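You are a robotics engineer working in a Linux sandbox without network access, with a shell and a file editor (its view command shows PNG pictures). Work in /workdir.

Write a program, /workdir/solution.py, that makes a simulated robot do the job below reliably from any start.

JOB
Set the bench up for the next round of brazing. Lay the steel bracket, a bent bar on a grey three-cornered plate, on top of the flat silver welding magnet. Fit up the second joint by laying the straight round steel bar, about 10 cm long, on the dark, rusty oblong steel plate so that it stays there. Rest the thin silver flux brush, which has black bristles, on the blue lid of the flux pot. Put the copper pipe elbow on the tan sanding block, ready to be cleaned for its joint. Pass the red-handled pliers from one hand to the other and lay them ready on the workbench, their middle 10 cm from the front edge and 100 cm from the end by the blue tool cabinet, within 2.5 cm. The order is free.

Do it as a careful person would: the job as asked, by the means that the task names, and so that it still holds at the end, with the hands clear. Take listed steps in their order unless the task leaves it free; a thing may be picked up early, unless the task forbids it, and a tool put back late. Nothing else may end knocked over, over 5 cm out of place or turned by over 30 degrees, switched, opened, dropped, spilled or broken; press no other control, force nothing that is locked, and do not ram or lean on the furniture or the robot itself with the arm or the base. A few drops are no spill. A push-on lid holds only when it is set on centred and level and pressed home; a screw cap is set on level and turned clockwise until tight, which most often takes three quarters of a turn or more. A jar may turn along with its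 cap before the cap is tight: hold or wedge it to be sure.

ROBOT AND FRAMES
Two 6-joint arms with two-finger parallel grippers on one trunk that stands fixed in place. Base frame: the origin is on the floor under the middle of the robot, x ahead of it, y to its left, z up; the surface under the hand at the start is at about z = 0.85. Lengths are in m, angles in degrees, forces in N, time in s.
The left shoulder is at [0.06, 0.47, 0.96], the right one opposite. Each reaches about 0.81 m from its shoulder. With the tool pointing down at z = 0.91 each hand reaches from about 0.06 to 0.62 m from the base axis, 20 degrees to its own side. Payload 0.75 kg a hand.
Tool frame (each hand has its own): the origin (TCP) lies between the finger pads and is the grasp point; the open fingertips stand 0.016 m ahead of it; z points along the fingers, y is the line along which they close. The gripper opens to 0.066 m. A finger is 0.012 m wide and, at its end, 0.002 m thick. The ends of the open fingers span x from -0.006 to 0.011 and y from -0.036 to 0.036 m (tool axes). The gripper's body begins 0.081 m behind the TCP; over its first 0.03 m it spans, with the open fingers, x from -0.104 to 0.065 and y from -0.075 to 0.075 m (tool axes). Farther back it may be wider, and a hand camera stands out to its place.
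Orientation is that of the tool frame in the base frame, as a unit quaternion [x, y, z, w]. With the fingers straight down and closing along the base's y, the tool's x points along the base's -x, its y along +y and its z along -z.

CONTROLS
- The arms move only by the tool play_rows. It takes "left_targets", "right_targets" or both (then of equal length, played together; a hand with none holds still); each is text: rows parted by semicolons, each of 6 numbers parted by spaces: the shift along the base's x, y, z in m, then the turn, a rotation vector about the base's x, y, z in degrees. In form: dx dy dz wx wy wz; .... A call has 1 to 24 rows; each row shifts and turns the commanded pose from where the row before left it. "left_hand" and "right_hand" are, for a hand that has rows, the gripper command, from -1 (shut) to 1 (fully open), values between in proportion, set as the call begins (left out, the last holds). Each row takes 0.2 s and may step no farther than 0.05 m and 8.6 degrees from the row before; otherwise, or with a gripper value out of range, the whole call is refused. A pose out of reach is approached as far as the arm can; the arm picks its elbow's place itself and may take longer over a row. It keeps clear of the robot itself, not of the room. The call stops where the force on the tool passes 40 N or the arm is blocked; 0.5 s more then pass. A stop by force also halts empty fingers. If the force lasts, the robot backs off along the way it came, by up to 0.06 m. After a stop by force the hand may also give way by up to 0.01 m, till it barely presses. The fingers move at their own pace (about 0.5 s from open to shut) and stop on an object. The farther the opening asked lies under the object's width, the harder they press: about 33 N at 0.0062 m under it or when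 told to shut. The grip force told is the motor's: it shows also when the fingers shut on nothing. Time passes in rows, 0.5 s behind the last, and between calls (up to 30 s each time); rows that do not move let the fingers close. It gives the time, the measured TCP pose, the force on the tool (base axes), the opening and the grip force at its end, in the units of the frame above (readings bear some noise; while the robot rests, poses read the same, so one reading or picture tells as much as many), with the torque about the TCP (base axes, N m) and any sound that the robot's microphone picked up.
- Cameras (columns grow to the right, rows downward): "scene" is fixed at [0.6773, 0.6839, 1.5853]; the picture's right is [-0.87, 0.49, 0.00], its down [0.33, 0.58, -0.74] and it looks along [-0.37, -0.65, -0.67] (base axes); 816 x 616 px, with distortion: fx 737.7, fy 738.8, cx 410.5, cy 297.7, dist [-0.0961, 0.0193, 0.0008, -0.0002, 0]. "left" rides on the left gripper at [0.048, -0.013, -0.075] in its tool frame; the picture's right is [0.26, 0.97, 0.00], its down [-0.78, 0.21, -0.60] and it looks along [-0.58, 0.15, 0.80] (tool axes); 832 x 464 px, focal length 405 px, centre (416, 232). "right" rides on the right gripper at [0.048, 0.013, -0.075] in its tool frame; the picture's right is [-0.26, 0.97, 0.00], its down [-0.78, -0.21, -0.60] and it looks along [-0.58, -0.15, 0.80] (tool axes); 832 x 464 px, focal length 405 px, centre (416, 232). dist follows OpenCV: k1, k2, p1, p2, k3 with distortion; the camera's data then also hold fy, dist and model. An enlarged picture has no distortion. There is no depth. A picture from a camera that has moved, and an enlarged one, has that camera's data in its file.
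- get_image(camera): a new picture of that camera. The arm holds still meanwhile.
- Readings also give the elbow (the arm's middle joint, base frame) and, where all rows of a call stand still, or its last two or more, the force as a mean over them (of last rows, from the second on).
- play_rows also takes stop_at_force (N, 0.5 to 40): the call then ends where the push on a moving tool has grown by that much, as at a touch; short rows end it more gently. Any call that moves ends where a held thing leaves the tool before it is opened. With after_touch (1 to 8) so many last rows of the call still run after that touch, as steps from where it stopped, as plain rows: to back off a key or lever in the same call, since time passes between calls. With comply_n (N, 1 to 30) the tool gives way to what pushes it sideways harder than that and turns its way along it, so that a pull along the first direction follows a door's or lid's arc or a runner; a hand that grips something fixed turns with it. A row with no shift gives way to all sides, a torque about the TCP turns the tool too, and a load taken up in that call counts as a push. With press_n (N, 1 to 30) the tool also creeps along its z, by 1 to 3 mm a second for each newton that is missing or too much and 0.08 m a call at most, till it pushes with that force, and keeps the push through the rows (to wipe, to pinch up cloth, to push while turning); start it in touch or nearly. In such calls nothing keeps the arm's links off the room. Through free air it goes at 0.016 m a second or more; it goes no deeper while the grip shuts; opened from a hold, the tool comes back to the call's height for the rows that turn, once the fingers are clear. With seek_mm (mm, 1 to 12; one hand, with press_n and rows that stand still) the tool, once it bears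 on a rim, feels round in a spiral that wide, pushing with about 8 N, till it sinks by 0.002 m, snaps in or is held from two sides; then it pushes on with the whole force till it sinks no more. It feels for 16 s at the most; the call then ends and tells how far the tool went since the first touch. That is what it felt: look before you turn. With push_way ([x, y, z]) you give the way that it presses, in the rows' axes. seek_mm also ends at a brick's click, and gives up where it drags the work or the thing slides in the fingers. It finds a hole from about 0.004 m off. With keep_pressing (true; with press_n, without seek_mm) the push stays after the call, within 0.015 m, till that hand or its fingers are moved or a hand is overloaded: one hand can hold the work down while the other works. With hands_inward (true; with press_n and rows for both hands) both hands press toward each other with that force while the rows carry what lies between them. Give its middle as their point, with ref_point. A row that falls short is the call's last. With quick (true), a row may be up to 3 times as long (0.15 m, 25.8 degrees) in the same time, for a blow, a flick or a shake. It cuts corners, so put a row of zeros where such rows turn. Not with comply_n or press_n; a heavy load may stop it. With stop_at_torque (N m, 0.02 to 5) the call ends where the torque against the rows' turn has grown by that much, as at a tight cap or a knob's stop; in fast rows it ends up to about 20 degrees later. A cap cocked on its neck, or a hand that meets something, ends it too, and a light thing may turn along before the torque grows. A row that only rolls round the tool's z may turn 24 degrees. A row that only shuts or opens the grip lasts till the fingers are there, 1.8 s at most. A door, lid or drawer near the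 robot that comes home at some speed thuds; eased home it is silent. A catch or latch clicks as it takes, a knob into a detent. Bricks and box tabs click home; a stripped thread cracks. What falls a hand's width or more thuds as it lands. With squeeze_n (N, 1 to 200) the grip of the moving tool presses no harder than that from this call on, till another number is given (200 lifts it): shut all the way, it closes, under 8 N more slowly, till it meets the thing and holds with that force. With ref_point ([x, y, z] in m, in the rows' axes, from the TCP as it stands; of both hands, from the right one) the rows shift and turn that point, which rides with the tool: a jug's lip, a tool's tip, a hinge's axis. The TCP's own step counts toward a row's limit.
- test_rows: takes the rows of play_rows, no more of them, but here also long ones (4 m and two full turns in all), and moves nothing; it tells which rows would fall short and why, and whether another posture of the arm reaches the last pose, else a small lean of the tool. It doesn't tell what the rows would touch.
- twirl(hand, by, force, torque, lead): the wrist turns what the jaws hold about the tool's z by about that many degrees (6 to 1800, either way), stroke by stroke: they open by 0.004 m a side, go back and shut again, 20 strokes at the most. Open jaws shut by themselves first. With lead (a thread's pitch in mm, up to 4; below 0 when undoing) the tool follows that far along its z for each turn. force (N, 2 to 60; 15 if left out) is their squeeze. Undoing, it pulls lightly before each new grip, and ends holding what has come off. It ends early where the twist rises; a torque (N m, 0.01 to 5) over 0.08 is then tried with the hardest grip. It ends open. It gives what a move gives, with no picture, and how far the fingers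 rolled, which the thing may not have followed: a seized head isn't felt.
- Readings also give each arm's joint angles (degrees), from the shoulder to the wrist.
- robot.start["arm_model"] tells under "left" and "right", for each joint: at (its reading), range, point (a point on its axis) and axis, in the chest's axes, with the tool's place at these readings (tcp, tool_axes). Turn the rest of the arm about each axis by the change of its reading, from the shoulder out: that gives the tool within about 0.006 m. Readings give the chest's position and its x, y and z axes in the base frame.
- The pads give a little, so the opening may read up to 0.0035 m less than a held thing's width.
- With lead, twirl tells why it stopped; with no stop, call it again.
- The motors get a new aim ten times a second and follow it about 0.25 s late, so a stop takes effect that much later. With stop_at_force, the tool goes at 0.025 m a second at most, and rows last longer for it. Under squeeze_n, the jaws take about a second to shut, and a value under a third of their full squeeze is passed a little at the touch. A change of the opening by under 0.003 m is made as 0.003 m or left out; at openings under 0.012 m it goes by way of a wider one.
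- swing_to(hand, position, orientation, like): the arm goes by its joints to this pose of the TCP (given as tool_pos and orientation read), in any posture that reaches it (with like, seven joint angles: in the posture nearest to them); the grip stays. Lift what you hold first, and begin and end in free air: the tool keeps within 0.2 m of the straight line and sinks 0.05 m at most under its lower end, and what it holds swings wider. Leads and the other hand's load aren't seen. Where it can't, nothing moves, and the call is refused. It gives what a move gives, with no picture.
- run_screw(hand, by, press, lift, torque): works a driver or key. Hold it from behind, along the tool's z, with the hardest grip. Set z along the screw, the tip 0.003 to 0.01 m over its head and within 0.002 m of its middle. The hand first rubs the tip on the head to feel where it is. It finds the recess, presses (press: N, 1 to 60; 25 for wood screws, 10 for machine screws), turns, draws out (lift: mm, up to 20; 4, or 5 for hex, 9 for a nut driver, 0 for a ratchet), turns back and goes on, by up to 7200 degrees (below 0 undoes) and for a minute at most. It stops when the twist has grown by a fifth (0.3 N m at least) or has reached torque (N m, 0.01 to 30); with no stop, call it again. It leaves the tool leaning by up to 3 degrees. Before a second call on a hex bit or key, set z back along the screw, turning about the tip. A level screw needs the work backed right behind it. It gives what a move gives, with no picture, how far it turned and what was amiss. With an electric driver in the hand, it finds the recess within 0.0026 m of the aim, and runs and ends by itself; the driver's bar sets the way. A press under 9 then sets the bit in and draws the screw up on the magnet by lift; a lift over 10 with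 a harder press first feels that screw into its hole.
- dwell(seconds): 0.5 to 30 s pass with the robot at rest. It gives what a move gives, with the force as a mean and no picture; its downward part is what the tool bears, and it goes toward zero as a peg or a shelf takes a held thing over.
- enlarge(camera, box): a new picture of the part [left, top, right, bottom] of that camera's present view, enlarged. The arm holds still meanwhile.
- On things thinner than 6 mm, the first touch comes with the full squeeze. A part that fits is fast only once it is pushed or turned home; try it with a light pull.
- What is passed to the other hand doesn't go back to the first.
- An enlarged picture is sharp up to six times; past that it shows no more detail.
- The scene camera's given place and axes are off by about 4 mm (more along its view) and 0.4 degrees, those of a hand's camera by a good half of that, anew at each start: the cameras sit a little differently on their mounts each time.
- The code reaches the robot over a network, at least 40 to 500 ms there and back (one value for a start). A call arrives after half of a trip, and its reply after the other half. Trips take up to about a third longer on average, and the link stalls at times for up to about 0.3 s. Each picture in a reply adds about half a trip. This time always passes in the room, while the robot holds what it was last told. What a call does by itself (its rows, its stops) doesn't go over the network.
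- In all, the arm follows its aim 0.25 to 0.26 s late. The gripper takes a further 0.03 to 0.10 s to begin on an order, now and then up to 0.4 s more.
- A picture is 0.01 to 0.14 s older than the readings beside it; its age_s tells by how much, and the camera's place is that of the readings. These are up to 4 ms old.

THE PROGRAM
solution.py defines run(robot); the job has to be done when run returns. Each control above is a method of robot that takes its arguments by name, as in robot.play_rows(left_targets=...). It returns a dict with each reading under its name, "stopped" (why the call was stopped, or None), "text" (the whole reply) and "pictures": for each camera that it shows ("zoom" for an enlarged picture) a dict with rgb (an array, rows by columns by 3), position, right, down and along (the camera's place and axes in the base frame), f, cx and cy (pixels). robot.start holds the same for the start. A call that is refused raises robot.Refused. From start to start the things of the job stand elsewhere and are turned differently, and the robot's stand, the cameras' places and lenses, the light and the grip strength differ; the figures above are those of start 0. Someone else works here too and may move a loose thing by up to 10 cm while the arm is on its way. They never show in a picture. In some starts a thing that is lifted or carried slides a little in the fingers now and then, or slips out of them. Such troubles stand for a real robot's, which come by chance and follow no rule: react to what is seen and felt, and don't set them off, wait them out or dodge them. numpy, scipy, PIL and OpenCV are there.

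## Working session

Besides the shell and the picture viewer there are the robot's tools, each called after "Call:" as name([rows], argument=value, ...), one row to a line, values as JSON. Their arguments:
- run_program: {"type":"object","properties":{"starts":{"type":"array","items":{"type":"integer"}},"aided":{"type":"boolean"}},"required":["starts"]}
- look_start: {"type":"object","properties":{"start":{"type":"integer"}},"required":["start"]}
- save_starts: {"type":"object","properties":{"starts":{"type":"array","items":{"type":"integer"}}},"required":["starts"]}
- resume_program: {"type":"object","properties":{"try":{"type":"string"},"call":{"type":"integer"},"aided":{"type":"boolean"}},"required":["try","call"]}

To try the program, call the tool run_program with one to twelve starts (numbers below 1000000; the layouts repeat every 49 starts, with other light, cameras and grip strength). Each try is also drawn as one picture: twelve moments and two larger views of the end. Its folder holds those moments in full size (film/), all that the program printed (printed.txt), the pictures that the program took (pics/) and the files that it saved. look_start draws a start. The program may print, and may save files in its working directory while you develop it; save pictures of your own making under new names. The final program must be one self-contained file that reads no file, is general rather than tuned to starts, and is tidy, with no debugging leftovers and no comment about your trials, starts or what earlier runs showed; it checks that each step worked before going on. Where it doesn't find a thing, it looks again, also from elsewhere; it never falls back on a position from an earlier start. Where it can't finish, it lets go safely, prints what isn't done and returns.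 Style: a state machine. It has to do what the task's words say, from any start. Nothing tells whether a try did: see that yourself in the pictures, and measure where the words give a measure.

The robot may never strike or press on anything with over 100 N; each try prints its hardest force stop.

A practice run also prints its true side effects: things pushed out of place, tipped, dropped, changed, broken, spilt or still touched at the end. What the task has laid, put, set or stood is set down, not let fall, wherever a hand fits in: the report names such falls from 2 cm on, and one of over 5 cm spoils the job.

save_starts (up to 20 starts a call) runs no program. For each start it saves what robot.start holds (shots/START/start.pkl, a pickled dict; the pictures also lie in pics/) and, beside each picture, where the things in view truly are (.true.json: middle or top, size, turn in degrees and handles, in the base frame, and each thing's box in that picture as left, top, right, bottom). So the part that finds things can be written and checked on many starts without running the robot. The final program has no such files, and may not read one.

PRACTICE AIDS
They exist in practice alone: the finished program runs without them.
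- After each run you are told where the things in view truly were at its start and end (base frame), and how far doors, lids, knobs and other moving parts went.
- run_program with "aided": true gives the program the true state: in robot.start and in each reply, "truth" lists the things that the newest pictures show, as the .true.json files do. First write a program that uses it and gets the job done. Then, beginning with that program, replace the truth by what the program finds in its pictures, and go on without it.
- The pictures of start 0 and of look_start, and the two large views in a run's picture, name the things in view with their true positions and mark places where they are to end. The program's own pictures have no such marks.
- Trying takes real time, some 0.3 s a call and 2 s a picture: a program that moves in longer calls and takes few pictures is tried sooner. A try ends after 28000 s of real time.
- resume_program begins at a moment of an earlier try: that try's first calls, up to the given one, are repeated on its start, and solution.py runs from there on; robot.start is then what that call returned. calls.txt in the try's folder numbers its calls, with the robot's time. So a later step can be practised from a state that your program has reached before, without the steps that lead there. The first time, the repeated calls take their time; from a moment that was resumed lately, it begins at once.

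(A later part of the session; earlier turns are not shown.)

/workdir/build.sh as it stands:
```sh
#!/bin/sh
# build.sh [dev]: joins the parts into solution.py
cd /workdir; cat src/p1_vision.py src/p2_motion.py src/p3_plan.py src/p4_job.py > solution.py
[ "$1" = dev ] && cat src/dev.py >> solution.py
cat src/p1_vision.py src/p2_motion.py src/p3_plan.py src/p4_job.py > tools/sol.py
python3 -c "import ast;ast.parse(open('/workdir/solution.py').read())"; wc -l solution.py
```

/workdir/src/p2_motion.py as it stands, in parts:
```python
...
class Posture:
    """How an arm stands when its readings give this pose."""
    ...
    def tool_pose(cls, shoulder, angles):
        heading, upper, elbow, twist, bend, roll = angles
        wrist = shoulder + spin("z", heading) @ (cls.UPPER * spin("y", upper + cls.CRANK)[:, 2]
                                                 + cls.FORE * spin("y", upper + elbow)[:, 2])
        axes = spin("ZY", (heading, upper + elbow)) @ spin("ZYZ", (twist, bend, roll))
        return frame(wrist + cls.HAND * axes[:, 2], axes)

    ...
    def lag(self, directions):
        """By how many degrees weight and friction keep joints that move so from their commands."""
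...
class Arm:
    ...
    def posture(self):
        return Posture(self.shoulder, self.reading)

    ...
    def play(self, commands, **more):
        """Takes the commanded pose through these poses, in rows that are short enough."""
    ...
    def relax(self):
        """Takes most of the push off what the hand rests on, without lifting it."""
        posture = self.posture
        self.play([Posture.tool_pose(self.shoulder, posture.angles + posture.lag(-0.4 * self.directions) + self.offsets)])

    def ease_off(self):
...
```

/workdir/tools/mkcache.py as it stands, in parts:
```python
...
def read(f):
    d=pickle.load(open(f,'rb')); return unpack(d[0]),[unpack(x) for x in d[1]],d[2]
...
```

```bash
cd /workdir && python3 - <<'E'
p='src/p2_motion.py'
s=open(p).read()
old="""        self.play([Posture.tool_pose(self.shoulder, posture.angles + posture.lag(-0.4 * self.directions) + self.offsets)])
"""
new="""        angles = posture.angles + posture.lag(-0.4 * self.directions) + self.offsets
        self.play([Posture.tool_pose(self.shoulder, angles)])
"""
assert s.count(old)==1
open(p,'w').write(s.replace(old,new))
E
./build.sh; awk 'length>120{print FILENAME": "FNR": "length}' solution.py; grep -n "open(\|pickle\|truth\|imwrite\|imread\|np.load\|np.save\|print(" solution.py; cat src/p1_vision.py | head -330
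```

```text
1885 solution.py
1573:                print(f"{state.__name__}: {mishap}")
1879:                print(f"finish: {mishap}")
1881:        print("Not done: " + ", ".join(left) if left else "The bench is set up.")
"""Sets a brazing bench up with two arms.

The fixed camera gives a map of the bench as seen from above, in which the things are found by
their outlines and colours. The hand cameras are matched to the wood grain of that map, which
tells where the hands truly are. A state machine then surveys, plans, picks, passes, lays down
and checks each thing, and does again what has not worked.
"""
import itertools
from collections import Counter
from dataclasses import dataclass, field

import cv2
import numpy as np
from scipy.spatial import cKDTree
from scipy.spatial.transform import Rotation

MM = 0.001
BENCH_Z = 0.85
UP = np.array([0.0, 0.0, 1.0])
STAR = np.array([(np.cos(angle), np.sin(angle), 0.0) for angle in np.radians(np.arange(0, 360, 45))])
MAP_AREA = (0.10, 1.00, -0.76, 1.00)        # x from, x to, y from, y to
WORK_AREA = (0.16, 0.82, -0.62, 0.56)


# ---------------------------------------------------------------------------------------------
# Geometry. A pose is a 4 x 4 matrix; a twist is a shift and a rotation vector in base axes.

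def spin(axis, degrees):
    return Rotation.from_euler(axis, degrees, degrees=True).as_matrix()


def frame(position=(0.0, 0.0, 0.0), axes=np.eye(3)):
    pose = np.eye(4)
    pose[:3, :3], pose[:3, 3] = axes, position
    return pose


def lying(x, y, z, yaw):
    return frame((x, y, z), spin("z", yaw))


def yaw_of(pose):
    return np.degrees(np.arctan2(pose[1, 0], pose[0, 0]))


def wrap(degrees, period=360.0):
    return (degrees + period / 2) % period - period / 2


def unit(vectors):
    return vectors / np.maximum(np.linalg.norm(vectors, axis=-1, keepdims=True), 1e-9)


def carry(pose, points):
    return np.asarray(points) @ pose[:3, :3].T + pose[:3, 3]


def shifted(pose, shift):
    return frame(pose[:3, 3] + shift, pose[:3, :3])


def nudged(pose, twist, pivot=None):
    """The pose turned about the pivot (its own origin if none is given) and shifted."""
    pivot = pose[:3, 3] if pivot is None else pivot
    turn = Rotation.from_rotvec(twist[3:]).as_matrix()
    return frame(pivot + turn @ (pose[:3, 3] - pivot) + twist[:3], turn @ pose[:3, :3])


def twist_between(start, end):
    turn = Rotation.from_matrix(end[:3, :3] @ start[:3, :3].T).as_rotvec()
    return np.r_[end[:3, 3] - start[:3, 3], turn]


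def distance_between(start, end):
    """The length of a move, with a turn counted as the way of a point 0.1 m from its axis."""
    return np.linalg.norm(twist_between(start, end) * np.repeat([1, 0.1], 3))


def around(point, radius):
    return point[0] - radius, point[0] + radius, point[1] - radius, point[1] + radius


def ramp(value, zero, one):
    return np.clip((value - zero) / (one - zero), 0.0, 1.0)


# ---------------------------------------------------------------------------------------------
# Pictures. A tone is (lightness, redness, yellowness): log colours, less those of the bench.

def colour_match(tone, colour):
    """How well tones fit a named colour, from 0 to 1."""
    light, red, yellow = np.moveaxis(tone, -1, 0)
    warm = red + yellow
    if colour == "steel":
        return ramp(warm, -0.11, -0.22) * ramp(warm, -0.72, -0.60) * ramp(light, -0.95, -0.65)
    if colour == "dull":
        return ramp(warm, -0.12, -0.25) * ramp(warm, -0.76, -0.64) * ramp(light, 0.45, 0.15)
    if colour == "pale":
        return ramp(warm, -0.02, -0.12) * ramp(light, 0.10, 0.28)
    if colour == "black":
        return ramp(light, -0.30, -0.55) * ramp(warm, 0.0, -0.12)
    if colour == "blue":
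        return ramp(warm, -0.54, -0.66)
    if colour == "tan":
        return ramp(yellow, 0.07, 0.15) * ramp(red, 0.17, 0.08)
    if colour == "red":
        return ramp(red, 0.14, 0.28) * ramp(yellow, 0.17, 0.09)
    if colour == "copper":
        return np.maximum(ramp(warm, 0.08, 0.24) * ramp(red, -0.04, 0.08) * ramp(yellow, 0.02, 0.09),
                          0.7 * ramp(light, 0.35, 0.55) * ramp(warm, -0.3, -0.15))
    if colour == "orange":
        return ramp(red, 0.24, 0.38) * ramp(yellow, 0.06, 0.14)
    return (ramp(np.abs(light + 0.05), 0.60, 0.50) * ramp(np.abs(red - 0.02), 0.20, 0.16)
            * ramp(np.abs(yellow - 0.03), 0.13, 0.10))


class View:
    """A picture as tones, with the pixels that show the room and the camera's pose and lens."""

    def __init__(self, tone, seen, pose, lens, distortion=None):
        self.tone, self.seen, self.pose = tone, seen, pose
        self.lens, self.distortion = lens, distortion

    @classmethod
    def of(cls, picture, blur):
        logs = np.log(cv2.GaussianBlur(picture["rgb"].astype(np.float32), (0, 0), blur) + 4)
        tone = np.dstack([logs[..., 1], logs[..., 0] - logs[..., 1], logs[..., 1] - logs[..., 2]])
        few = tone[::3, ::3].reshape(-1, 3)
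        wood = ((few > (4.1, 0.09, 0.03)) & (few < (5.5, 0.38, 0.24))).all(1)
        tone -= np.median(few[wood], 0) if wood.mean() > 0.02 else np.float32([4.85, 0.25, 0.11])
        axes = np.array([picture["right"], picture["down"], picture["along"]]).T
        pose = frame(picture["position"], Rotation.from_matrix(axes).as_matrix())
        lens = picture["f"], picture.get("fy", picture["f"]), picture["cx"], picture["cy"]
        return cls(tone, np.ones(tone.shape[:2], np.float32), pose, lens, picture.get("dist"))

    @property
    def position(self):
        return self.pose[:3, 3]

    def at(self, pose):
        return View(self.tone, self.seen, pose, self.lens, self.distortion)

    def project(self, points):
        local = (points - self.position) @ self.pose[:3, :3]
        depth = np.maximum(local[..., 2], 1e-3)
        x, y = local[..., 0] / depth, local[..., 1] / depth
        if self.distortion is not None:
            k1, k2, p1, p2, k3 = self.distortion
            r2 = np.minimum(x * x + y * y, 1.5)
            gain = 1 + r2 * (k1 + r2 * (k2 + r2 * k3))
            x, y = (x * gain + 2 * p1 * x * y + p2 * (r2 + 2 * x * x),
                    y * gain + 2 * p2 * x * y + p1 * (r2 + 2 * y * y))
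        fx, fy, cx, cy = self.lens
        return np.stack([fx * x + cx, fy * y + cy], -1).clip(-9999, 9999)

    def spot(self, pixels, z=BENCH_Z):
        """Where the rays through these pixels meet a level plane."""
        fx, fy, cx, cy = self.lens
        slopes = (np.asarray(pixels, float) - (cx, cy)) / (fx, fy)
        rays = np.concatenate([slopes, np.ones_like(slopes[..., :1])], -1) @ self.pose[:3, :3].T
        return self.position + rays * (z - self.position[2]) / np.minimum(rays[..., 2:], -0.05)

    def sample(self, points):
        """The tones at a two-dimensional array of points, and whether they are seen."""
        pixels = self.project(points).astype(np.float32) - 0.5
        tone = cv2.remap(self.tone, pixels, None, cv2.INTER_LINEAR)
        return tone, cv2.remap(self.seen, pixels, None, cv2.INTER_LINEAR) > 0.99

    def points(self, z=BENCH_Z, band=np.s_[:]):
        rows, columns = (np.arange(count) + 0.5 for count in self.seen.shape)
        return self.spot(np.dstack(np.meshgrid(columns, rows[band])), z)

    def from_above(self, area, step, z=BENCH_Z):
        """The picture of a camera in the same place that looks straight down; rows run along x."""
        x, y, height = self.position - (area[0], area[2], z)
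        size = round((area[1] - area[0]) / step), round((area[3] - area[2]) / step)
        pose = frame(self.position, [[0, 1, 0], [1, 0, 0], [0, 0, -1]])
        top = View(np.zeros((*size, 3), np.float32), np.zeros(size, np.float32), pose,
                   (height / step, height / step, y / step, x / step))
        top.paste(self, z)
        return top

    def without(self, solids, margin):
        """The view with the outlines of these convex sets of points struck out."""
        hidden = np.zeros(self.seen.shape, np.uint8)
        for points in solids:
            ahead = (points - self.position) @ self.pose[:3, 2] > 0.004
            if ahead.sum() > 2:
                outline = cv2.convexHull(self.project(points[ahead]).round().astype(np.int32))
                cv2.fillConvexPoly(hidden, outline, 1)
        hidden = cv2.dilate(hidden, np.ones((2 * margin + 1,) * 2, np.uint8))
        return View(self.tone, self.seen * (hidden == 0), self.pose, self.lens, self.distortion)

    def wood(self):
        return (colour_match(self.tone, "wood") > 0.5) & (self.seen > 0)

    def match_exposure(self, other):
        """Shifts the tones so that the bare bench looks as in the other view. Tells whether it could."""
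        rows, columns = np.indices(self.seen.shape)[:, ::6, ::6] + 0.5
        tone, seen = other.sample(self.spot(np.dstack([columns, rows])))
        both = seen & self.wood()[::6, ::6] & (colour_match(tone, "wood") > 0.5)
        if both.sum() > 300:
            self.tone = self.tone + np.median((tone - self.tone[::6, ::6])[both], 0)
        return both.sum() > 300

    def paste(self, other, z=BENCH_Z):
        """Takes over what another picture from the same place shows steeply enough."""
        for first in range(0, len(self.seen), 100):
            band = np.s_[first:first + 100]
            points = self.points(z, band)
            tone, seen = other.sample(points)
            seen &= self.position[2] - z > 0.3 * np.linalg.norm(points - self.position, axis=-1)
            new = seen | (self.seen[band] == 0)
            self.tone[band][new], self.seen[band][new] = tone[new], seen[new]

    def edge(self, area, axis, outward):
        """Where the wood first ends in a long straight line on the way along x (0) or y (1), or None."""
        top = self.from_above(area, MM)
        glow, wood, seen = (np.moveaxis(np.float32(image), axis, 1)[:, ::outward].copy()
                            for image in (top.tone @ (1, 3, 0), top.wood(), top.seen))
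        offsets = np.arange(-12, 13)[None]
        within, beyond = (offsets < 0) & (offsets > -5), offsets > 1
        drop = (cv2.filter2D(glow, -1, within / 4) - cv2.dilate(glow, np.uint8(beyond))).clip(0, 2)
        known = cv2.erode(seen, np.uint8(offsets > -5), borderValue=0)
        votes = known * cv2.filter2D(wood, -1, within / 4) * (ramp(drop, 0.05, 0.3) + drop / 20)
        shares = []
        for slope in np.radians(np.arange(-4, 4.1, 0.5)):
            shear = np.float32([[1, slope, -slope * len(seen) / 2], [0, 1, 0]])
            total, count = (cv2.warpAffine(image, shear, seen.shape[::-1]).sum(0) for image in (votes, known))
            shares.append(total / np.maximum(count, 110))
        shares = np.max(shares, 0)
        if shares.max() <= 0.7:
            return None
        first = np.argmax(shares > max(0.7, shares.max() - 0.2))
        return area[2 * axis + (outward < 0)] + outward * (first + shares[first:first + 9].argmax()) * MM


@dataclass
class Fix:
    """A view at its true pose, how much of it agrees with the map, and the pose's covariance."""
    view: View
    area: float
    share: float
    spread: np.ndarray


class Grain:
    """The bench's wood grain, against which a hand camera finds its own pose."""

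    STEPS = (2 * MM, 1 * MM)
    CELL = 16 * MM

    def __init__(self, top):
        self.levels = []
        for step in self.STEPS:
            pattern, known = self.pattern(top.from_above(MAP_AREA, step))
            slopes = [cv2.Sobel(pattern, -1, a, b, scale=1 / (8 * step)) for a, b in ((0, 1), (1, 0))]
            self.levels.append((pattern, slopes, known.astype(np.float32)))

    @staticmethod
    def pattern(top):
        """The fine structure of lightness and redness, of even strength, and where it is known."""
        known = cv2.erode(top.wood().astype(np.uint8), np.ones((3, 3), np.uint8)) > 0
        weight = known.astype(np.float32)[..., None]

        def smooth(image, sigma):
            total = cv2.GaussianBlur(weight, (0, 0), sigma)[..., None]
            return cv2.GaussianBlur(image * weight, (0, 0), sigma) / (total + 1e-3)

        detail = (smooth(top.tone[..., :2], 1.0) - smooth(top.tone[..., :2], 5.5)) * weight
        usual = np.sqrt((detail ** 2).sum((0, 1)) / max(int(known.sum()), 1))
        strength = np.sqrt(smooth(detail ** 2, 9.0)) + 0.5 * usual + 1e-6
        return np.clip(detail / strength, -2, 2), known

    @staticmethod
    def area_seen(view):
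        height = view.position[2] - BENCH_Z
        middle = view.spot((view.lens[2], 0.5 * view.lens[3])) - view.position
        middle *= min(1.0, 1.2 * height / np.hypot(*middle[:2]))
        return around(view.position + middle, np.clip(1.1 * height, 0.10, 0.20))

    def slide(self, view):
        """The level shift that fits the view best to the map, and how well it does."""
        step, reach = self.STEPS[0], 18
        area = self.area_seen(view)
        pattern, _ = self.pattern(view.from_above(area, step))
        origin = np.float32([[1, 0, reach - (area[2] - MAP_AREA[2]) / step],
                             [0, 1, reach - (area[0] - MAP_AREA[0]) / step]])
        size = pattern.shape[1] + 2 * reach, pattern.shape[0] + 2 * reach
        fit = cv2.matchTemplate(cv2.warpAffine(self.levels[0][0], origin, size), pattern, cv2.TM_CCORR)
        row, column = np.unravel_index(fit.argmax(), fit.shape)
        return fit.max() / ((pattern ** 2).sum() + 500), np.array([row - reach, column - reach, 0]) * step

    def refine(self, view, level):
        """Gauss-Newton on the camera's pose."""
        step = self.STEPS[level]
        known_pattern, slopes, known = self.levels[level]
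        top = view.from_above(self.area_seen(view), step)
        pattern, shown = self.pattern(top)
        shown &= np.indices(shown.shape).sum(0) % 2 == 0
        thinning = shown.sum() // 15000 + 1
        points, pattern = top.points()[shown][::thinning], pattern[shown][::thinning]
        if len(points) < 300:
            return Fix(view, 0.0, 0.0, None)
        cells = np.unique((points[:, :2] // self.CELL) @ (1000, 1), return_inverse=True)[1]
        sights, pose = (points - view.position) @ view.pose[:3, :3], view.pose
        for _ in range(12):
            rays = sights @ pose[:3, :3].T
            rays *= (BENCH_Z - pose[2, 3]) / np.minimum(rays[:, 2:], -1e-3)
            pixels = ((pose[:2, 3] + rays[:, :2] - MAP_AREA[::2]) / step - 0.5)[None, :, ::-1]
            there, along_x, along_y, valid = (
                cv2.remap(image, pixels.astype(np.float32), None, cv2.INTER_LINEAR)[0]
                for image in (known_pattern, *slopes, known))
            valid = valid > 0.99
            cross, own, other = (np.bincount(cells, (a * b).sum(1) * valid)
                                 for a, b in ((pattern, there), (pattern, pattern), (there, there)))
            agreement = (cross / np.sqrt(own * other + 25))[cells]
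            weight = valid * (0.05 + ramp(agreement, 0.2, 0.6))
            along_z = -(along_x * rays[:, :1] + along_y * rays[:, 1:2]) / rays[:, 2:]
            slope = np.stack([along_x, along_y, along_z], -1)
            jacobian = np.concatenate([slope, np.cross(rays[:, None], slope)], -1).reshape(-1, 6)
            weighted = jacobian.T * np.repeat(weight, 2)
            firmness = weighted @ jacobian + np.diag([1e6] * 3 + [4e4] * 3)
            twist = np.linalg.solve(firmness, weighted @ (pattern - there).ravel())
            pose = nudged(pose, 1.4 * twist)
            if np.abs(twist[:3]).max() < 0.03 * step:
                break
        good = (valid & (agreement > 0.6)).sum()
        return Fix(view.at(pose), good * 2 * thinning * step ** 2, good / max(valid.sum(), 1),
                   100 * np.linalg.inv(firmness))
```

Call:
run_program(starts=[84,85])

```text
start 84: the program ran to its end; ended at 437 s after 269 calls; force stops 0; side effects: none; picture: runs/025_start84/film.png
truly, at the start (base frame, m): brazed steel bracket middle [0.441, -0.092, 0.855], turned 169.0 degrees; welding magnet top top [0.582, -0.06, 0.871], turned -120.0 degrees; round steel bar middle [0.309, 0.26, 0.853], turned 128.0 degrees; rusty steel plate middle [0.462, 0.363, 0.851], turned 171.0 degrees; flux brush middle [0.276, 0.07, 0.854], turned -48.0 degrees; flux pot lid middle [0.522, 0.1, 0.893], turned -90.0 degrees; copper elbow middle [0.671, 0.222, 0.862], turned -46.0 degrees; sanding block middle [0.652, 0.1, 0.865], turned 0.0 degrees; pliers middle [0.638, -0.282, 0.858], turned 0.0 degrees; workbench top top [0.6, 0.0, 0.85], turned -90.0 degrees; welding magnet middle [0.586, -0.063, 0.861], turned -90.0 degrees; flux pot middle [0.522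, 0.1, 0.873], turned -90.0 degrees; gas knob middle [0.658, -0.363, 1.18], turned to 0.0 degrees (shut 0.0, open 180.0)
truly, at the end (base frame, m): brazed steel bracket middle [0.578, -0.057, 0.876], turned -155.0 degrees; welding magnet top top [0.582, -0.06, 0.871], turned -120.0 degrees; round steel bar middle [0.465, 0.367, 0.856], turned 131.0 degrees; rusty steel plate middle [0.462, 0.363, 0.851], turned 171.0 degrees; flux brush middle [0.525, 0.098, 0.903], turned -48.0 degrees; flux pot lid middle [0.523, 0.099, 0.893], turned -90.0 degrees; copper elbow middle [0.655, 0.101, 0.892], turned -41.0 degrees; sanding block middle [0.652, 0.1, 0.865], turned 0.0 degrees; pliers middle [0.302, -0.101, 0.858], turned 140.0 degrees; workbench top top [0.6, 0.0, 0.85], turned -90.0 degrees
truly, parts that move: gas knob turns from 0 (shut) to 180 (open) degrees: 0 at the start, 0 to 0 on the way, 0 at the end; igniter button slides from 0 (shut) to 6 (open) mm: -0 at the start, -0 to -0 on the way, -0 at the end
The bench is set up.

start 85: the program ran to its end; ended at 528 s after 330 calls; force stops 0; side effects: none; picture: runs/025_start85/film.png
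truly, at the start (base frame, m): brazed steel bracket middle [0.282, -0.211, 0.855], turned -14.0 degrees; welding magnet top top [0.487, -0.16, 0.871], turned -120.0 degrees; round steel bar middle [0.262, 0.176, 0.853], turned 92.0 degrees; rusty steel plate middle [0.379, 0.113, 0.851], turned -171.0 degrees; flux brush middle [0.3, -0.055, 0.854], turned 77.0 degrees; flux pot lid middle [0.427, 0.0, 0.893], turned -90.0 degrees; copper elbow middle [0.481, 0.154, 0.862], turned 45.0 degrees; sanding block middle [0.543, 0.006, 0.865], turned 22.0 degrees; pliers middle [0.49, -0.464, 0.858], turned 0.0 degrees; workbench top top [0.6, -0.1, 0.85], turned -90.0 degrees; flux pot middle [0.427, 0.0, 0.873], turned -90.0 degrees; welding magnet middle [0.491, -0.163, 0.861], turned -90.0 degrees; short bar offcut middle [0.642, 0.065, 0.853], turned -28.0 degrees; steel strip middle [0.664, 0.19, 0.915], turned -96.0 degrees; steel strip middle [0.662, 0.285, 0.915], turned -85.0 degrees; fire brick middle [0.687, 0.24, 0.882], turned -86.0 degrees
truly, at the end (base frame, m): brazed steel bracket middle [0.486, -0.163, 0.876], turned -76.0 degrees; welding magnet top top [0.487, -0.16, 0.871], turned -120.0 degrees; round steel bar middle [0.378, 0.111, 0.856], turned 49.0 degrees; rusty steel plate middle [0.379, 0.113, 0.851], turned -171.0 degrees; flux brush middle [0.427, 0.007, 0.903], turned 71.0 degrees; flux pot lid middle [0.428, 0.002, 0.893], turned -90.0 degrees; copper elbow middle [0.542, 0.0, 0.892], turned 43.0 degrees; sanding block middle [0.544, 0.004, 0.865], turned 22.0 degrees; pliers middle [0.301, -0.206, 0.858], turned -50.0 degrees; workbench top top [0.6, -0.1, 0.85], turned -90.0 degrees; welding magnet middle [0.491, -0.163, 0.861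], turned -90.0 degrees
truly, parts that move: gas knob turns from 0 (shut) to 180 (open) degrees: 0 at the start, 0 to 0 on the way, 0 at the end; igniter button slides from 0 (shut) to 6 (open) mm: -0 at the start, -0 to -0 on the way, -0 at the end
pick: the right arm stopped: stopped in row 8 (right hand): the held thing left the tool; the commanded pose is now the measured one
The bench is set up.
```

View /workdir/runs/025_start85/film.png

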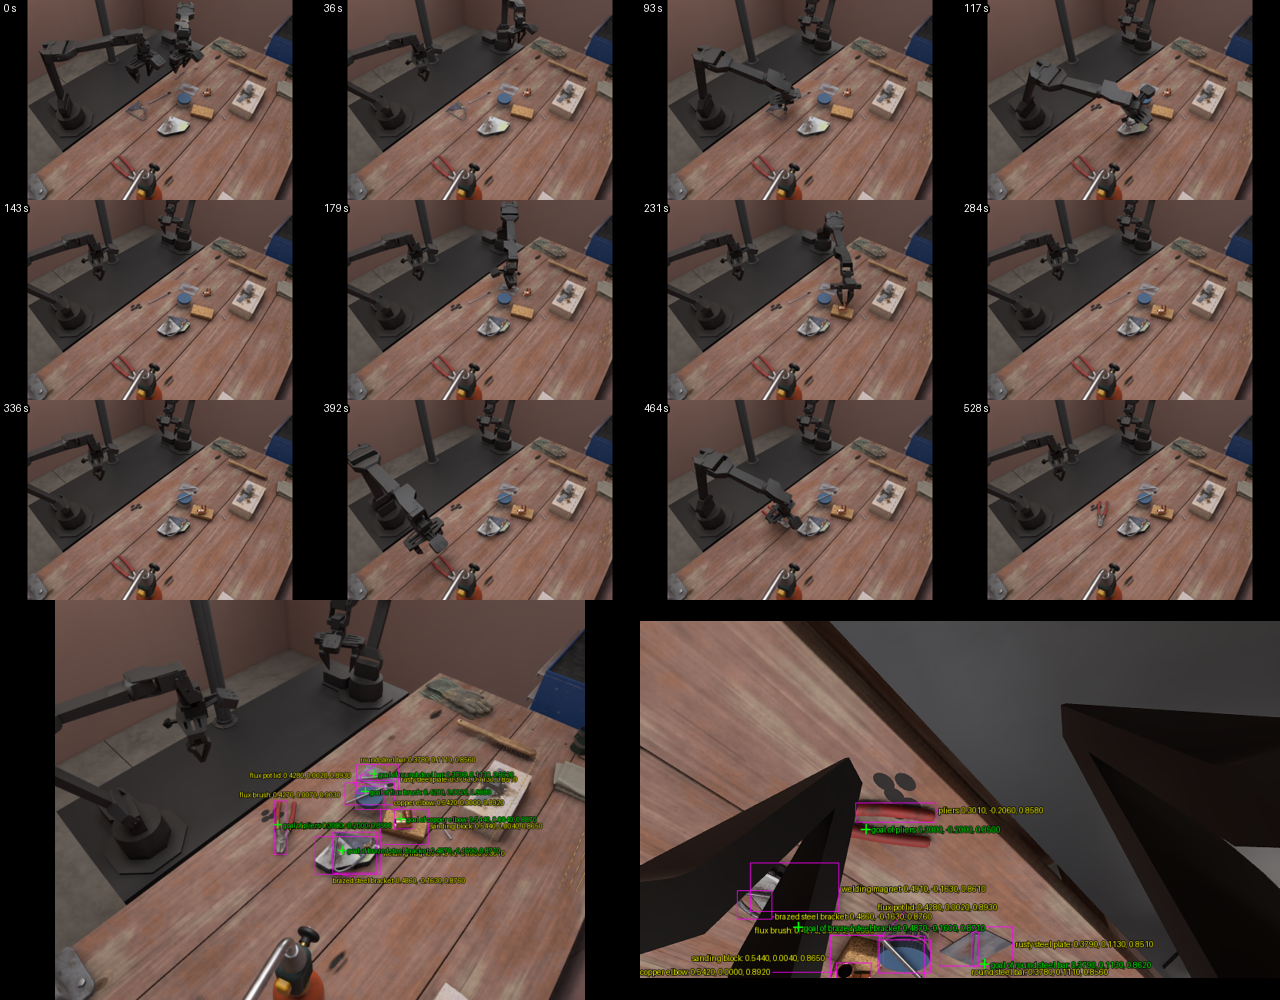

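Call:
run_program(starts=[40,41,42,43,44,45,46,47,48])

```text
start 40: the program ran to its end; ended at 606 s after 338 calls; force stops 0; side effects: none; picture: runs/026_start40/film.png
truly, at the start (base frame, m): brazed steel bracket middle [0.364, -0.247, 0.855], turned -120.0 degrees; welding magnet top top [0.619, -0.21, 0.871], turned -120.0 degrees; round steel bar middle [0.396, 0.221, 0.853], turned 106.0 degrees; rusty steel plate middle [0.54, 0.175, 0.851], turned -94.0 degrees; flux brush middle [0.288, -0.064, 0.854], turned -154.0 degrees; flux pot lid middle [0.559, -0.05, 0.893], turned -90.0 degrees; copper elbow middle [0.623, 0.093, 0.862], turned -36.0 degrees; sanding block middle [0.689, -0.05, 0.865], turned 0.0 degrees; pliers middle [0.621, -0.398, 0.858], turned 0.0 degrees; workbench top top [0.6, -0.15, 0.85], turned -90.0 degrees; flux pot middle [0.559, -0.05, 0.873], turned -90.0 degrees; welding magnet middle [0.623, -0.213, 0.861], turned -90.0 degrees; gas knob middle [0.658, -0.513, 1.18], turned to 0.0 degrees (shut 0.0, open 180.0)
truly, at the end (base frame, m): brazed steel bracket middle [0.615, -0.211, 0.876], turned -155.0 degrees; welding magnet top top [0.619, -0.21, 0.871], turned -120.0 degrees; round steel bar middle [0.542, 0.175, 0.856], turned 116.0 degrees; rusty steel plate middle [0.54, 0.175, 0.851], turned -94.0 degrees; flux brush middle [0.557, -0.054, 0.903], turned -143.0 degrees; flux pot lid middle [0.561, -0.049, 0.893], turned -90.0 degrees; copper elbow middle [0.685, -0.044, 0.892], turned 43.0 degrees; sanding block middle [0.69, -0.05, 0.865], turned 0.0 degrees; pliers middle [0.299, -0.264, 0.858], turned -70.0 degrees; workbench top top [0.6, -0.15, 0.85], turned -90.0 degrees
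truly, parts that move: gas knob turns from 0 (shut) to 180 (open) degrees: 0 at the start, 0 to 0 on the way, 0 at the end
The bench is set up.

start 41: the program ran to its end; ended at 452 s after 214 calls; force stops 0; side effects: none; picture: runs/026_start41/film.png
truly, at the start (base frame, m): brazed steel bracket middle [0.413, -0.164, 0.855], turned -20.0 degrees; welding magnet top top [0.613, -0.11, 0.871], turned -120.0 degrees; round steel bar middle [0.487, 0.174, 0.853], turned -132.0 degrees; rusty steel plate middle [0.596, 0.288, 0.851], turned 14.0 degrees; flux brush middle [0.331, 0.036, 0.854], turned -136.0 degrees; flux pot lid middle [0.553, 0.05, 0.893], turned -90.0 degrees; copper elbow middle [0.657, 0.15, 0.862], turned 177.0 degrees; sanding block middle [0.683, 0.05, 0.865], turned 0.0 degrees; pliers middle [0.588, -0.317, 0.858], turned 0.0 degrees; workbench top top [0.6, -0.05, 0.85], turned -90.0 degrees; flux pot middle [0.553, 0.05, 0.873], turned -90.0 degrees; welding magnet middle [0.617, -0.113, 0.861], turned -90.0 degrees; gas knob middle [0.658, -0.413, 1.18], turned to 0.0 degrees (shut 0.0, open 180.0)
truly, at the end (base frame, m): brazed steel bracket middle [0.596, -0.108, 0.876], turned -125.0 degrees; welding magnet top top [0.613, -0.11, 0.871], turned -120.0 degrees; round steel bar middle [0.594, 0.29, 0.856], turned -137.0 degrees; rusty steel plate middle [0.596, 0.288, 0.851], turned 14.0 degrees; flux brush middle [0.553, 0.049, 0.903], turned -49.0 degrees; flux pot lid middle [0.554, 0.049, 0.893], turned -90.0 degrees; copper elbow middle [0.657, 0.15, 0.862], turned 177.0 degrees; sanding block middle [0.683, 0.05, 0.865], turned 0.0 degrees; pliers middle [0.303, -0.159, 0.858], turned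 89.0 degrees; workbench top top [0.6, -0.05, 0.85], turned -90.0 degrees
truly, parts that move: gas knob turns from 0 (shut) to 180 (open) degrees: 0 at the start, 0 to 0 on the way, 0 at the end
Not done: copper elbow

start 42: the program ran to its end; ended at 683 s after 294 calls; force stops 0; side effects: none; picture: runs/026_start42/film.png
truly, at the start (base frame, m): brazed steel bracket middle [0.37, -0.042, 0.855], turned 3.0 degrees; welding magnet top top [0.606, -0.06, 0.871], turned -120.0 degrees; round steel bar middle [0.45, 0.353, 0.853], turned -116.0 degrees; rusty steel plate middle [0.622, 0.336, 0.851], turned -93.0 degrees; flux brush middle [0.299, 0.098, 0.854], turned -41.0 degrees; flux pot lid middle [0.546, 0.1, 0.893], turned -90.0 degrees; copper elbow middle [0.535, 0.324, 0.862], turned -86.0 degrees; sanding block middle [0.676, 0.1, 0.865], turned 0.0 degrees; pliers middle [0.582, -0.302, 0.858], turned 0.0 degrees; workbench top top [0.6, 0.0, 0.85], turned -90.0 degrees; flux pot middle [0.546, 0.1, 0.873], turned -90.0 degrees; welding magnet middle [0.61, -0.063, 0.861], turned -90.0 degrees; short bar offcut middle [0.761, 0.165, 0.853], turned -28.0 degrees; gas knob middle [0.658, -0.363, 1.18], turned to 0.0 degrees (shut 0.0, open 180.0); steel strip middle [0.783, 0.29, 0.915], turned -96.0 degrees
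truly, at the end (base frame, m): brazed steel bracket middle [0.604, -0.061, 0.876], turned -146.0 degrees; welding magnet top top [0.606, -0.06, 0.871], turned -120.0 degrees; round steel bar middle [0.62, 0.334, 0.856], turned -133.0 degrees; rusty steel plate middle [0.622, 0.336, 0.851], turned -93.0 degrees; flux brush middle [0.551, 0.1, 0.903], turned -39.0 degrees; flux pot lid middle [0.548, 0.099, 0.893], turned -90.0 degrees; copper elbow middle [0.678, 0.105, 0.892], turned -50.0 degrees; sanding block middle [0.676, 0.1, 0.865], turned 0.0 degrees; pliers middle [0.303, -0.102, 0.858], turned 71.0 degrees; workbench top top [0.6, 0.0, 0.85], turned -90.0 degrees
truly, parts that move: gas knob turns from 0 (shut) to 180 (open) degrees: 0 at the start, 0 to 0 on the way, 0 at the end; igniter button slides from 0 (shut) to 6 (open) mm: -0 at the start, -0 to -0 on the way, -0 at the end
The bench is set up.

start 43: the program ran to its end; ended at 713 s after 383 calls; force stops 0; side effects: none; picture: runs/026_start43/film.png
truly, at the start (base frame, m): brazed steel bracket middle [0.327, -0.114, 0.855], turned 25.0 degrees; welding magnet top top [0.607, -0.06, 0.871], turned -120.0 degrees; round steel bar middle [0.338, 0.368, 0.853], turned 7.0 degrees; rusty steel plate middle [0.383, 0.266, 0.851], turned -24.0 degrees; flux brush middle [0.327, 0.162, 0.854], turned -174.0 degrees; flux pot lid middle [0.547, 0.1, 0.893], turned -90.0 degrees; copper elbow middle [0.594, 0.308, 0.862], turned 167.0 degrees; sanding block middle [0.677, 0.1, 0.865], turned 0.0 degrees; pliers middle [0.524, -0.303, 0.858], turned 0.0 degrees; workbench top top [0.6, 0.0, 0.85], turned -90.0 degrees; welding magnet middle [0.611, -0.063, 0.861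], turned -90.0 degrees; flux pot middle [0.547, 0.1, 0.873], turned -90.0 degrees
truly, at the end (base frame, m): brazed steel bracket middle [0.605, -0.058, 0.876], turned -145.0 degrees; welding magnet top top [0.607, -0.06, 0.871], turned -120.0 degrees; round steel bar middle [0.384, 0.267, 0.856], turned 5.0 degrees; rusty steel plate middle [0.383, 0.266, 0.851], turned -24.0 degrees; flux brush middle [0.544, 0.105, 0.903], turned 143.0 degrees; flux pot lid middle [0.548, 0.099, 0.893], turned -90.0 degrees; copper elbow middle [0.677, 0.102, 0.892], turned 50.0 degrees; sanding block middle [0.678, 0.1, 0.865], turned 0.0 degrees; pliers middle [0.306, -0.103, 0.858], turned 80.0 degrees; workbench top top [0.6, 0.0, 0.85], turned -90.0 degrees
truly, parts that move: gas knob turns from 0 (shut) to 180 (open) degrees: 0 at the start, 0 to 0 on the way, 0 at the end
pick: the copper elbow is not where it was
The bench is set up.

start 44: the program ran to its end; ended at 676 s after 376 calls; force stops 0; side effects: none; picture: runs/026_start44/film.png
truly, at the start (base frame, m): brazed steel bracket middle [0.308, -0.324, 0.855], turned -64.0 degrees; welding magnet top top [0.49, -0.278, 0.871], turned -120.0 degrees; round steel bar middle [0.365, 0.18, 0.853], turned -151.0 degrees; rusty steel plate middle [0.5, 0.132, 0.851], turned 172.0 degrees; flux brush middle [0.313, -0.133, 0.854], turned 128.0 degrees; flux pot lid middle [0.43, -0.118, 0.893], turned -90.0 degrees; copper elbow middle [0.415, 0.006, 0.862], turned -166.0 degrees; sanding block middle [0.543, -0.105, 0.865], turned 24.0 degrees; pliers middle [0.579, -0.443, 0.858], turned 0.0 degrees; workbench top top [0.65, -0.15, 0.85], turned -90.0 degrees; flux pot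 middle [0.43, -0.118, 0.873], turned -90.0 degrees; welding magnet middle [0.494, -0.281, 0.861], turned -90.0 degrees; steel strip middle [0.667, 0.072, 0.915], turned -96.0 degrees; short bar offcut middle [0.645, -0.053, 0.853], turned -28.0 degrees; steel strip middle [0.665, 0.167, 0.915], turned -85.0 degrees; fire brick middle [0.69, 0.122, 0.882], turned -86.0 degrees
truly, at the end (base frame, m): brazed steel bracket middle [0.493, -0.288, 0.876], turned -66.0 degrees; welding magnet top top [0.49, -0.278, 0.871], turned -120.0 degrees; round steel bar middle [0.501, 0.132, 0.856], turned -157.0 degrees; rusty steel plate middle [0.5, 0.132, 0.851], turned 172.0 degrees; flux brush middle [0.427, -0.126, 0.903], turned 150.0 degrees; flux pot lid middle [0.431, -0.129, 0.893], turned -88.0 degrees; copper elbow middle [0.544, -0.102, 0.893], turned 145.0 degrees; sanding block middle [0.544, -0.104, 0.865], turned 24.0 degrees; pliers middle [0.352, -0.251, 0.858], turned -61.0 degrees; workbench top top [0.65, -0.15, 0.85], turned -90.0 degrees; flux pot middle [0.431, -0.129, 0.873], turned -88.0 degrees; welding magnet middle [0.494, -0.281, 0.861], turned -90.0 degrees
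truly, parts that move: gas knob turns from 0 (shut) to 180 (open) degrees: 0 at the start, 0 to 0 on the way, 0 at the end; igniter button slides from 0 (shut) to 6 (open) mm: -0 at the start, -0 to -0 on the way, -0 at the end
deliver: the right arm stopped: stopped in row 5 (right hand): the held thing left the tool; the commanded pose is now the measured one
The bench is set up.

start 45: the program ran to its end; ended at 478 s after 286 calls; force stops 0; side effects: none; picture: runs/026_start45/film.png
truly, at the start (base frame, m): brazed steel bracket middle [0.393, -0.079, 0.855], turned -89.0 degrees; welding magnet top top [0.604, -0.06, 0.871], turned -120.0 degrees; round steel bar middle [0.477, 0.296, 0.853], turned -8.0 degrees; rusty steel plate middle [0.516, 0.373, 0.851], turned 46.0 degrees; flux brush middle [0.436, 0.122, 0.854], turned -121.0 degrees; flux pot lid middle [0.544, 0.1, 0.893], turned -90.0 degrees; copper elbow middle [0.661, 0.263, 0.862], turned -39.0 degrees; sanding block middle [0.674, 0.1, 0.865], turned 0.0 degrees; pliers middle [0.659, -0.32, 0.858], turned 0.0 degrees; workbench top top [0.6, 0.0, 0.85], turned -90.0 degrees; flux pot middle [0.544, 0.1, 0.873], turned -90.0 degrees; welding magnet middle [0.608, -0.063, 0.861], turned -90.0 degrees
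truly, at the end (base frame, m): brazed steel bracket middle [0.6, -0.059, 0.876], turned -145.0 degrees; welding magnet top top [0.604, -0.06, 0.871], turned -120.0 degrees; round steel bar middle [0.514, 0.372, 0.856], turned 7.0 degrees; rusty steel plate middle [0.516, 0.373, 0.851], turned 46.0 degrees; flux brush middle [0.549, 0.097, 0.903], turned -50.0 degrees; flux pot lid middle [0.545, 0.099, 0.893], turned -90.0 degrees; copper elbow middle [0.68, 0.1, 0.892], turned -49.0 degrees; sanding block middle [0.674, 0.1, 0.865], turned 0.0 degrees; pliers middle [0.307, -0.112, 0.858], turned 80.0 degrees; workbench top top [0.6, 0.0, 0.85], turned -90.0 degrees
truly, parts that move: gas knob turns from 0 (shut) to 180 (open) degrees: 0 at the start, 0 to 0 on the way, 0 at the end; igniter button slides from 0 (shut) to 6 (open) mm: -0 at the start, -0 to -0 on the way, -0 at the end
pick: the right arm stopped: stopped in row 9 (right hand): the held thing left the tool; the commanded pose is now the measured one
The bench is set up.

start 46: the program ran to its end; ended at 918 s after 446 calls; force stops 0; side effects: none; picture: runs/026_start46/film.png
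truly, at the start (base frame, m): brazed steel bracket middle [0.396, -0.063, 0.855], turned 36.0 degrees; welding magnet top top [0.577, -0.06, 0.871], turned -120.0 degrees; round steel bar middle [0.354, 0.402, 0.853], turned -87.0 degrees; rusty steel plate middle [0.435, 0.38, 0.851], turned -132.0 degrees; flux brush middle [0.343, 0.102, 0.854], turned -38.0 degrees; flux pot lid middle [0.517, 0.1, 0.893], turned -90.0 degrees; copper elbow middle [0.659, 0.219, 0.862], turned -30.0 degrees; sanding block middle [0.647, 0.1, 0.865], turned 0.0 degrees; pliers middle [0.567, -0.212, 0.858], turned 0.0 degrees; workbench top top [0.6, 0.0, 0.85], turned -90.0 degrees; flux pot middle [0.517, 0.1, 0.873], turned -90.0 degrees; welding magnet middle [0.581, -0.063, 0.861], turned -90.0 degrees
truly, at the end (base frame, m): brazed steel bracket middle [0.558, -0.065, 0.876], turned -105.0 degrees; welding magnet top top [0.577, -0.06, 0.871], turned -120.0 degrees; round steel bar middle [0.436, 0.378, 0.856], turned -91.0 degrees; rusty steel plate middle [0.435, 0.38, 0.851], turned -132.0 degrees; flux brush middle [0.522, 0.096, 0.903], turned -42.0 degrees; flux pot lid middle [0.518, 0.099, 0.893], turned -90.0 degrees; copper elbow middle [0.648, 0.094, 0.892], turned -41.0 degrees; sanding block middle [0.647, 0.1, 0.865], turned 0.0 degrees; pliers middle [0.301, -0.109, 0.858], turned -40.0 degrees; workbench top top [0.6, 0.0, 0.85], turned -90.0 degrees
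truly, parts that move: gas knob turns from 0 (shut) to 180 (open) degrees: 0 at the start, 0 to 0 on the way, 0 at the end
hand_over: the pliers has shifted in the right hand
hand_over: the pliers has shifted in the right hand
pick: the right arm stopped: stopped in row 16 (right hand): the held thing left the tool; the commanded pose is now the measured one
The bench is set up.

start 47: the program ran to its end; ended at 513 s after 291 calls; force stops 0; side effects: none; picture: runs/026_start47/film.png
truly, at the start (base frame, m): brazed steel bracket middle [0.292, -0.107, 0.855], turned -34.0 degrees; welding magnet top top [0.471, -0.11, 0.871], turned -120.0 degrees; round steel bar middle [0.332, 0.095, 0.853], turned 107.0 degrees; rusty steel plate middle [0.382, 0.253, 0.851], turned -37.0 degrees; flux brush middle [0.248, 0.103, 0.854], turned 83.0 degrees; flux pot lid middle [0.411, 0.05, 0.893], turned -90.0 degrees; copper elbow middle [0.546, 0.266, 0.862], turned -128.0 degrees; sanding block middle [0.53, 0.036, 0.865], turned -43.0 degrees; pliers middle [0.294, -0.224, 0.858], turned 0.0 degrees; workbench top top [0.6, -0.05, 0.85], turned -90.0 degrees; flux pot middle [0.411, 0.05, 0.873], turned -90.0 degrees; welding magnet middle [0.475, -0.113, 0.861], turned -90.0 degrees; short bar offcut middle [0.626, 0.115, 0.853], turned -28.0 degrees; steel strip middle [0.648, 0.24, 0.915], turned -96.0 degrees; steel strip middle [0.646, 0.335, 0.915], turned -85.0 degrees; fire brick middle [0.671, 0.29, 0.882], turned -86.0 degrees
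truly, at the end (base frame, m): brazed steel bracket middle [0.47, -0.119, 0.876], turned -85.0 degrees; welding magnet top top [0.471, -0.11, 0.871], turned -120.0 degrees; round steel bar middle [0.382, 0.256, 0.856], turned 113.0 degrees; rusty steel plate middle [0.382, 0.253, 0.851], turned -37.0 degrees; flux brush middle [0.41, 0.049, 0.903], turned 86.0 degrees; flux pot lid middle [0.411, 0.049, 0.893], turned -90.0 degrees; copper elbow middle [0.534, 0.033, 0.892], turned -80.0 degrees; sanding block middle [0.531, 0.034, 0.865], turned -42.0 degrees; pliers middle [0.293, -0.146, 0.858], turned -101.0 degrees; workbench top top [0.6, -0.05, 0.85], turned -90.0 degrees; flux pot middle [0.411, 0.049, 0.873], turned -90.0 degrees; welding magnet middle [0.475, -0.113, 0.861], turned -90.0 degrees
The bench is set up.

start 48: the program ran to its end; ended at 795 s after 349 calls; force stops 0; side effects: none; picture: runs/026_start48/film.png
truly, at the start (base frame, m): brazed steel bracket middle [0.251, -0.23, 0.855], turned 76.0 degrees; welding magnet top top [0.401, -0.21, 0.871], turned -120.0 degrees; round steel bar middle [0.268, 0.225, 0.853], turned 158.0 degrees; rusty steel plate middle [0.293, 0.134, 0.851], turned -101.0 degrees; flux brush middle [0.238, -0.006, 0.854], turned 129.0 degrees; flux pot lid middle [0.341, -0.05, 0.893], turned -90.0 degrees; copper elbow middle [0.403, 0.103, 0.862], turned -58.0 degrees; sanding block middle [0.555, -0.092, 0.865], turned -161.0 degrees; pliers middle [0.373, -0.481, 0.858], turned 0.0 degrees; workbench top top [0.6, -0.15, 0.85], turned -90.0 degrees; welding magnet middle [0.405, -0.213, 0.861], turned -90.0 degrees; flux pot middle [0.341, -0.05, 0.873], turned -90.0 degrees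; steel strip middle [0.578, 0.14, 0.915], turned -96.0 degrees; short bar offcut middle [0.556, 0.015, 0.853], turned -28.0 degrees; steel strip middle [0.576, 0.235, 0.915], turned -85.0 degrees; fire brick middle [0.601, 0.19, 0.882], turned -86.0 degrees
truly, at the end (base frame, m): brazed steel bracket middle [0.395, -0.215, 0.876], turned -99.0 degrees; welding magnet top top [0.401, -0.21, 0.871], turned -120.0 degrees; round steel bar middle [0.296, 0.133, 0.856], turned 120.0 degrees; rusty steel plate middle [0.293, 0.134, 0.851], turned -101.0 degrees; flux brush middle [0.34, -0.044, 0.903], turned 127.0 degrees; flux pot lid middle [0.341, -0.05, 0.893], turned -90.0 degrees; copper elbow middle [0.561, -0.08, 0.892], turned -3.0 degrees; sanding block middle [0.556, -0.091, 0.865], turned -161.0 degrees; pliers middle [0.304, -0.261, 0.858], turned -61.0 degrees; workbench top top [0.6, -0.15, 0.85], turned -90.0 degrees; welding magnet middle [0.405, -0.213, 0.861], turned -90.0 degrees; flux pot middle [0.341, -0.05, 0.873], turned -90.0 degrees
truly, parts that move: vice jaw slides from 0 (shut) to 80 (open) mm: 0 at the start, 0 to 0 on the way, 0 at the end; gas knob turns from 0 (shut) to 180 (open) degrees: 0 at the start, 0 to 0 on the way, 0 at the end
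pick: the copper elbow is not where it was
pick: the right arm stopped: stopped in row 8 (right hand): the held thing left the tool; the commanded pose is now the measured one
The bench is set up.
```

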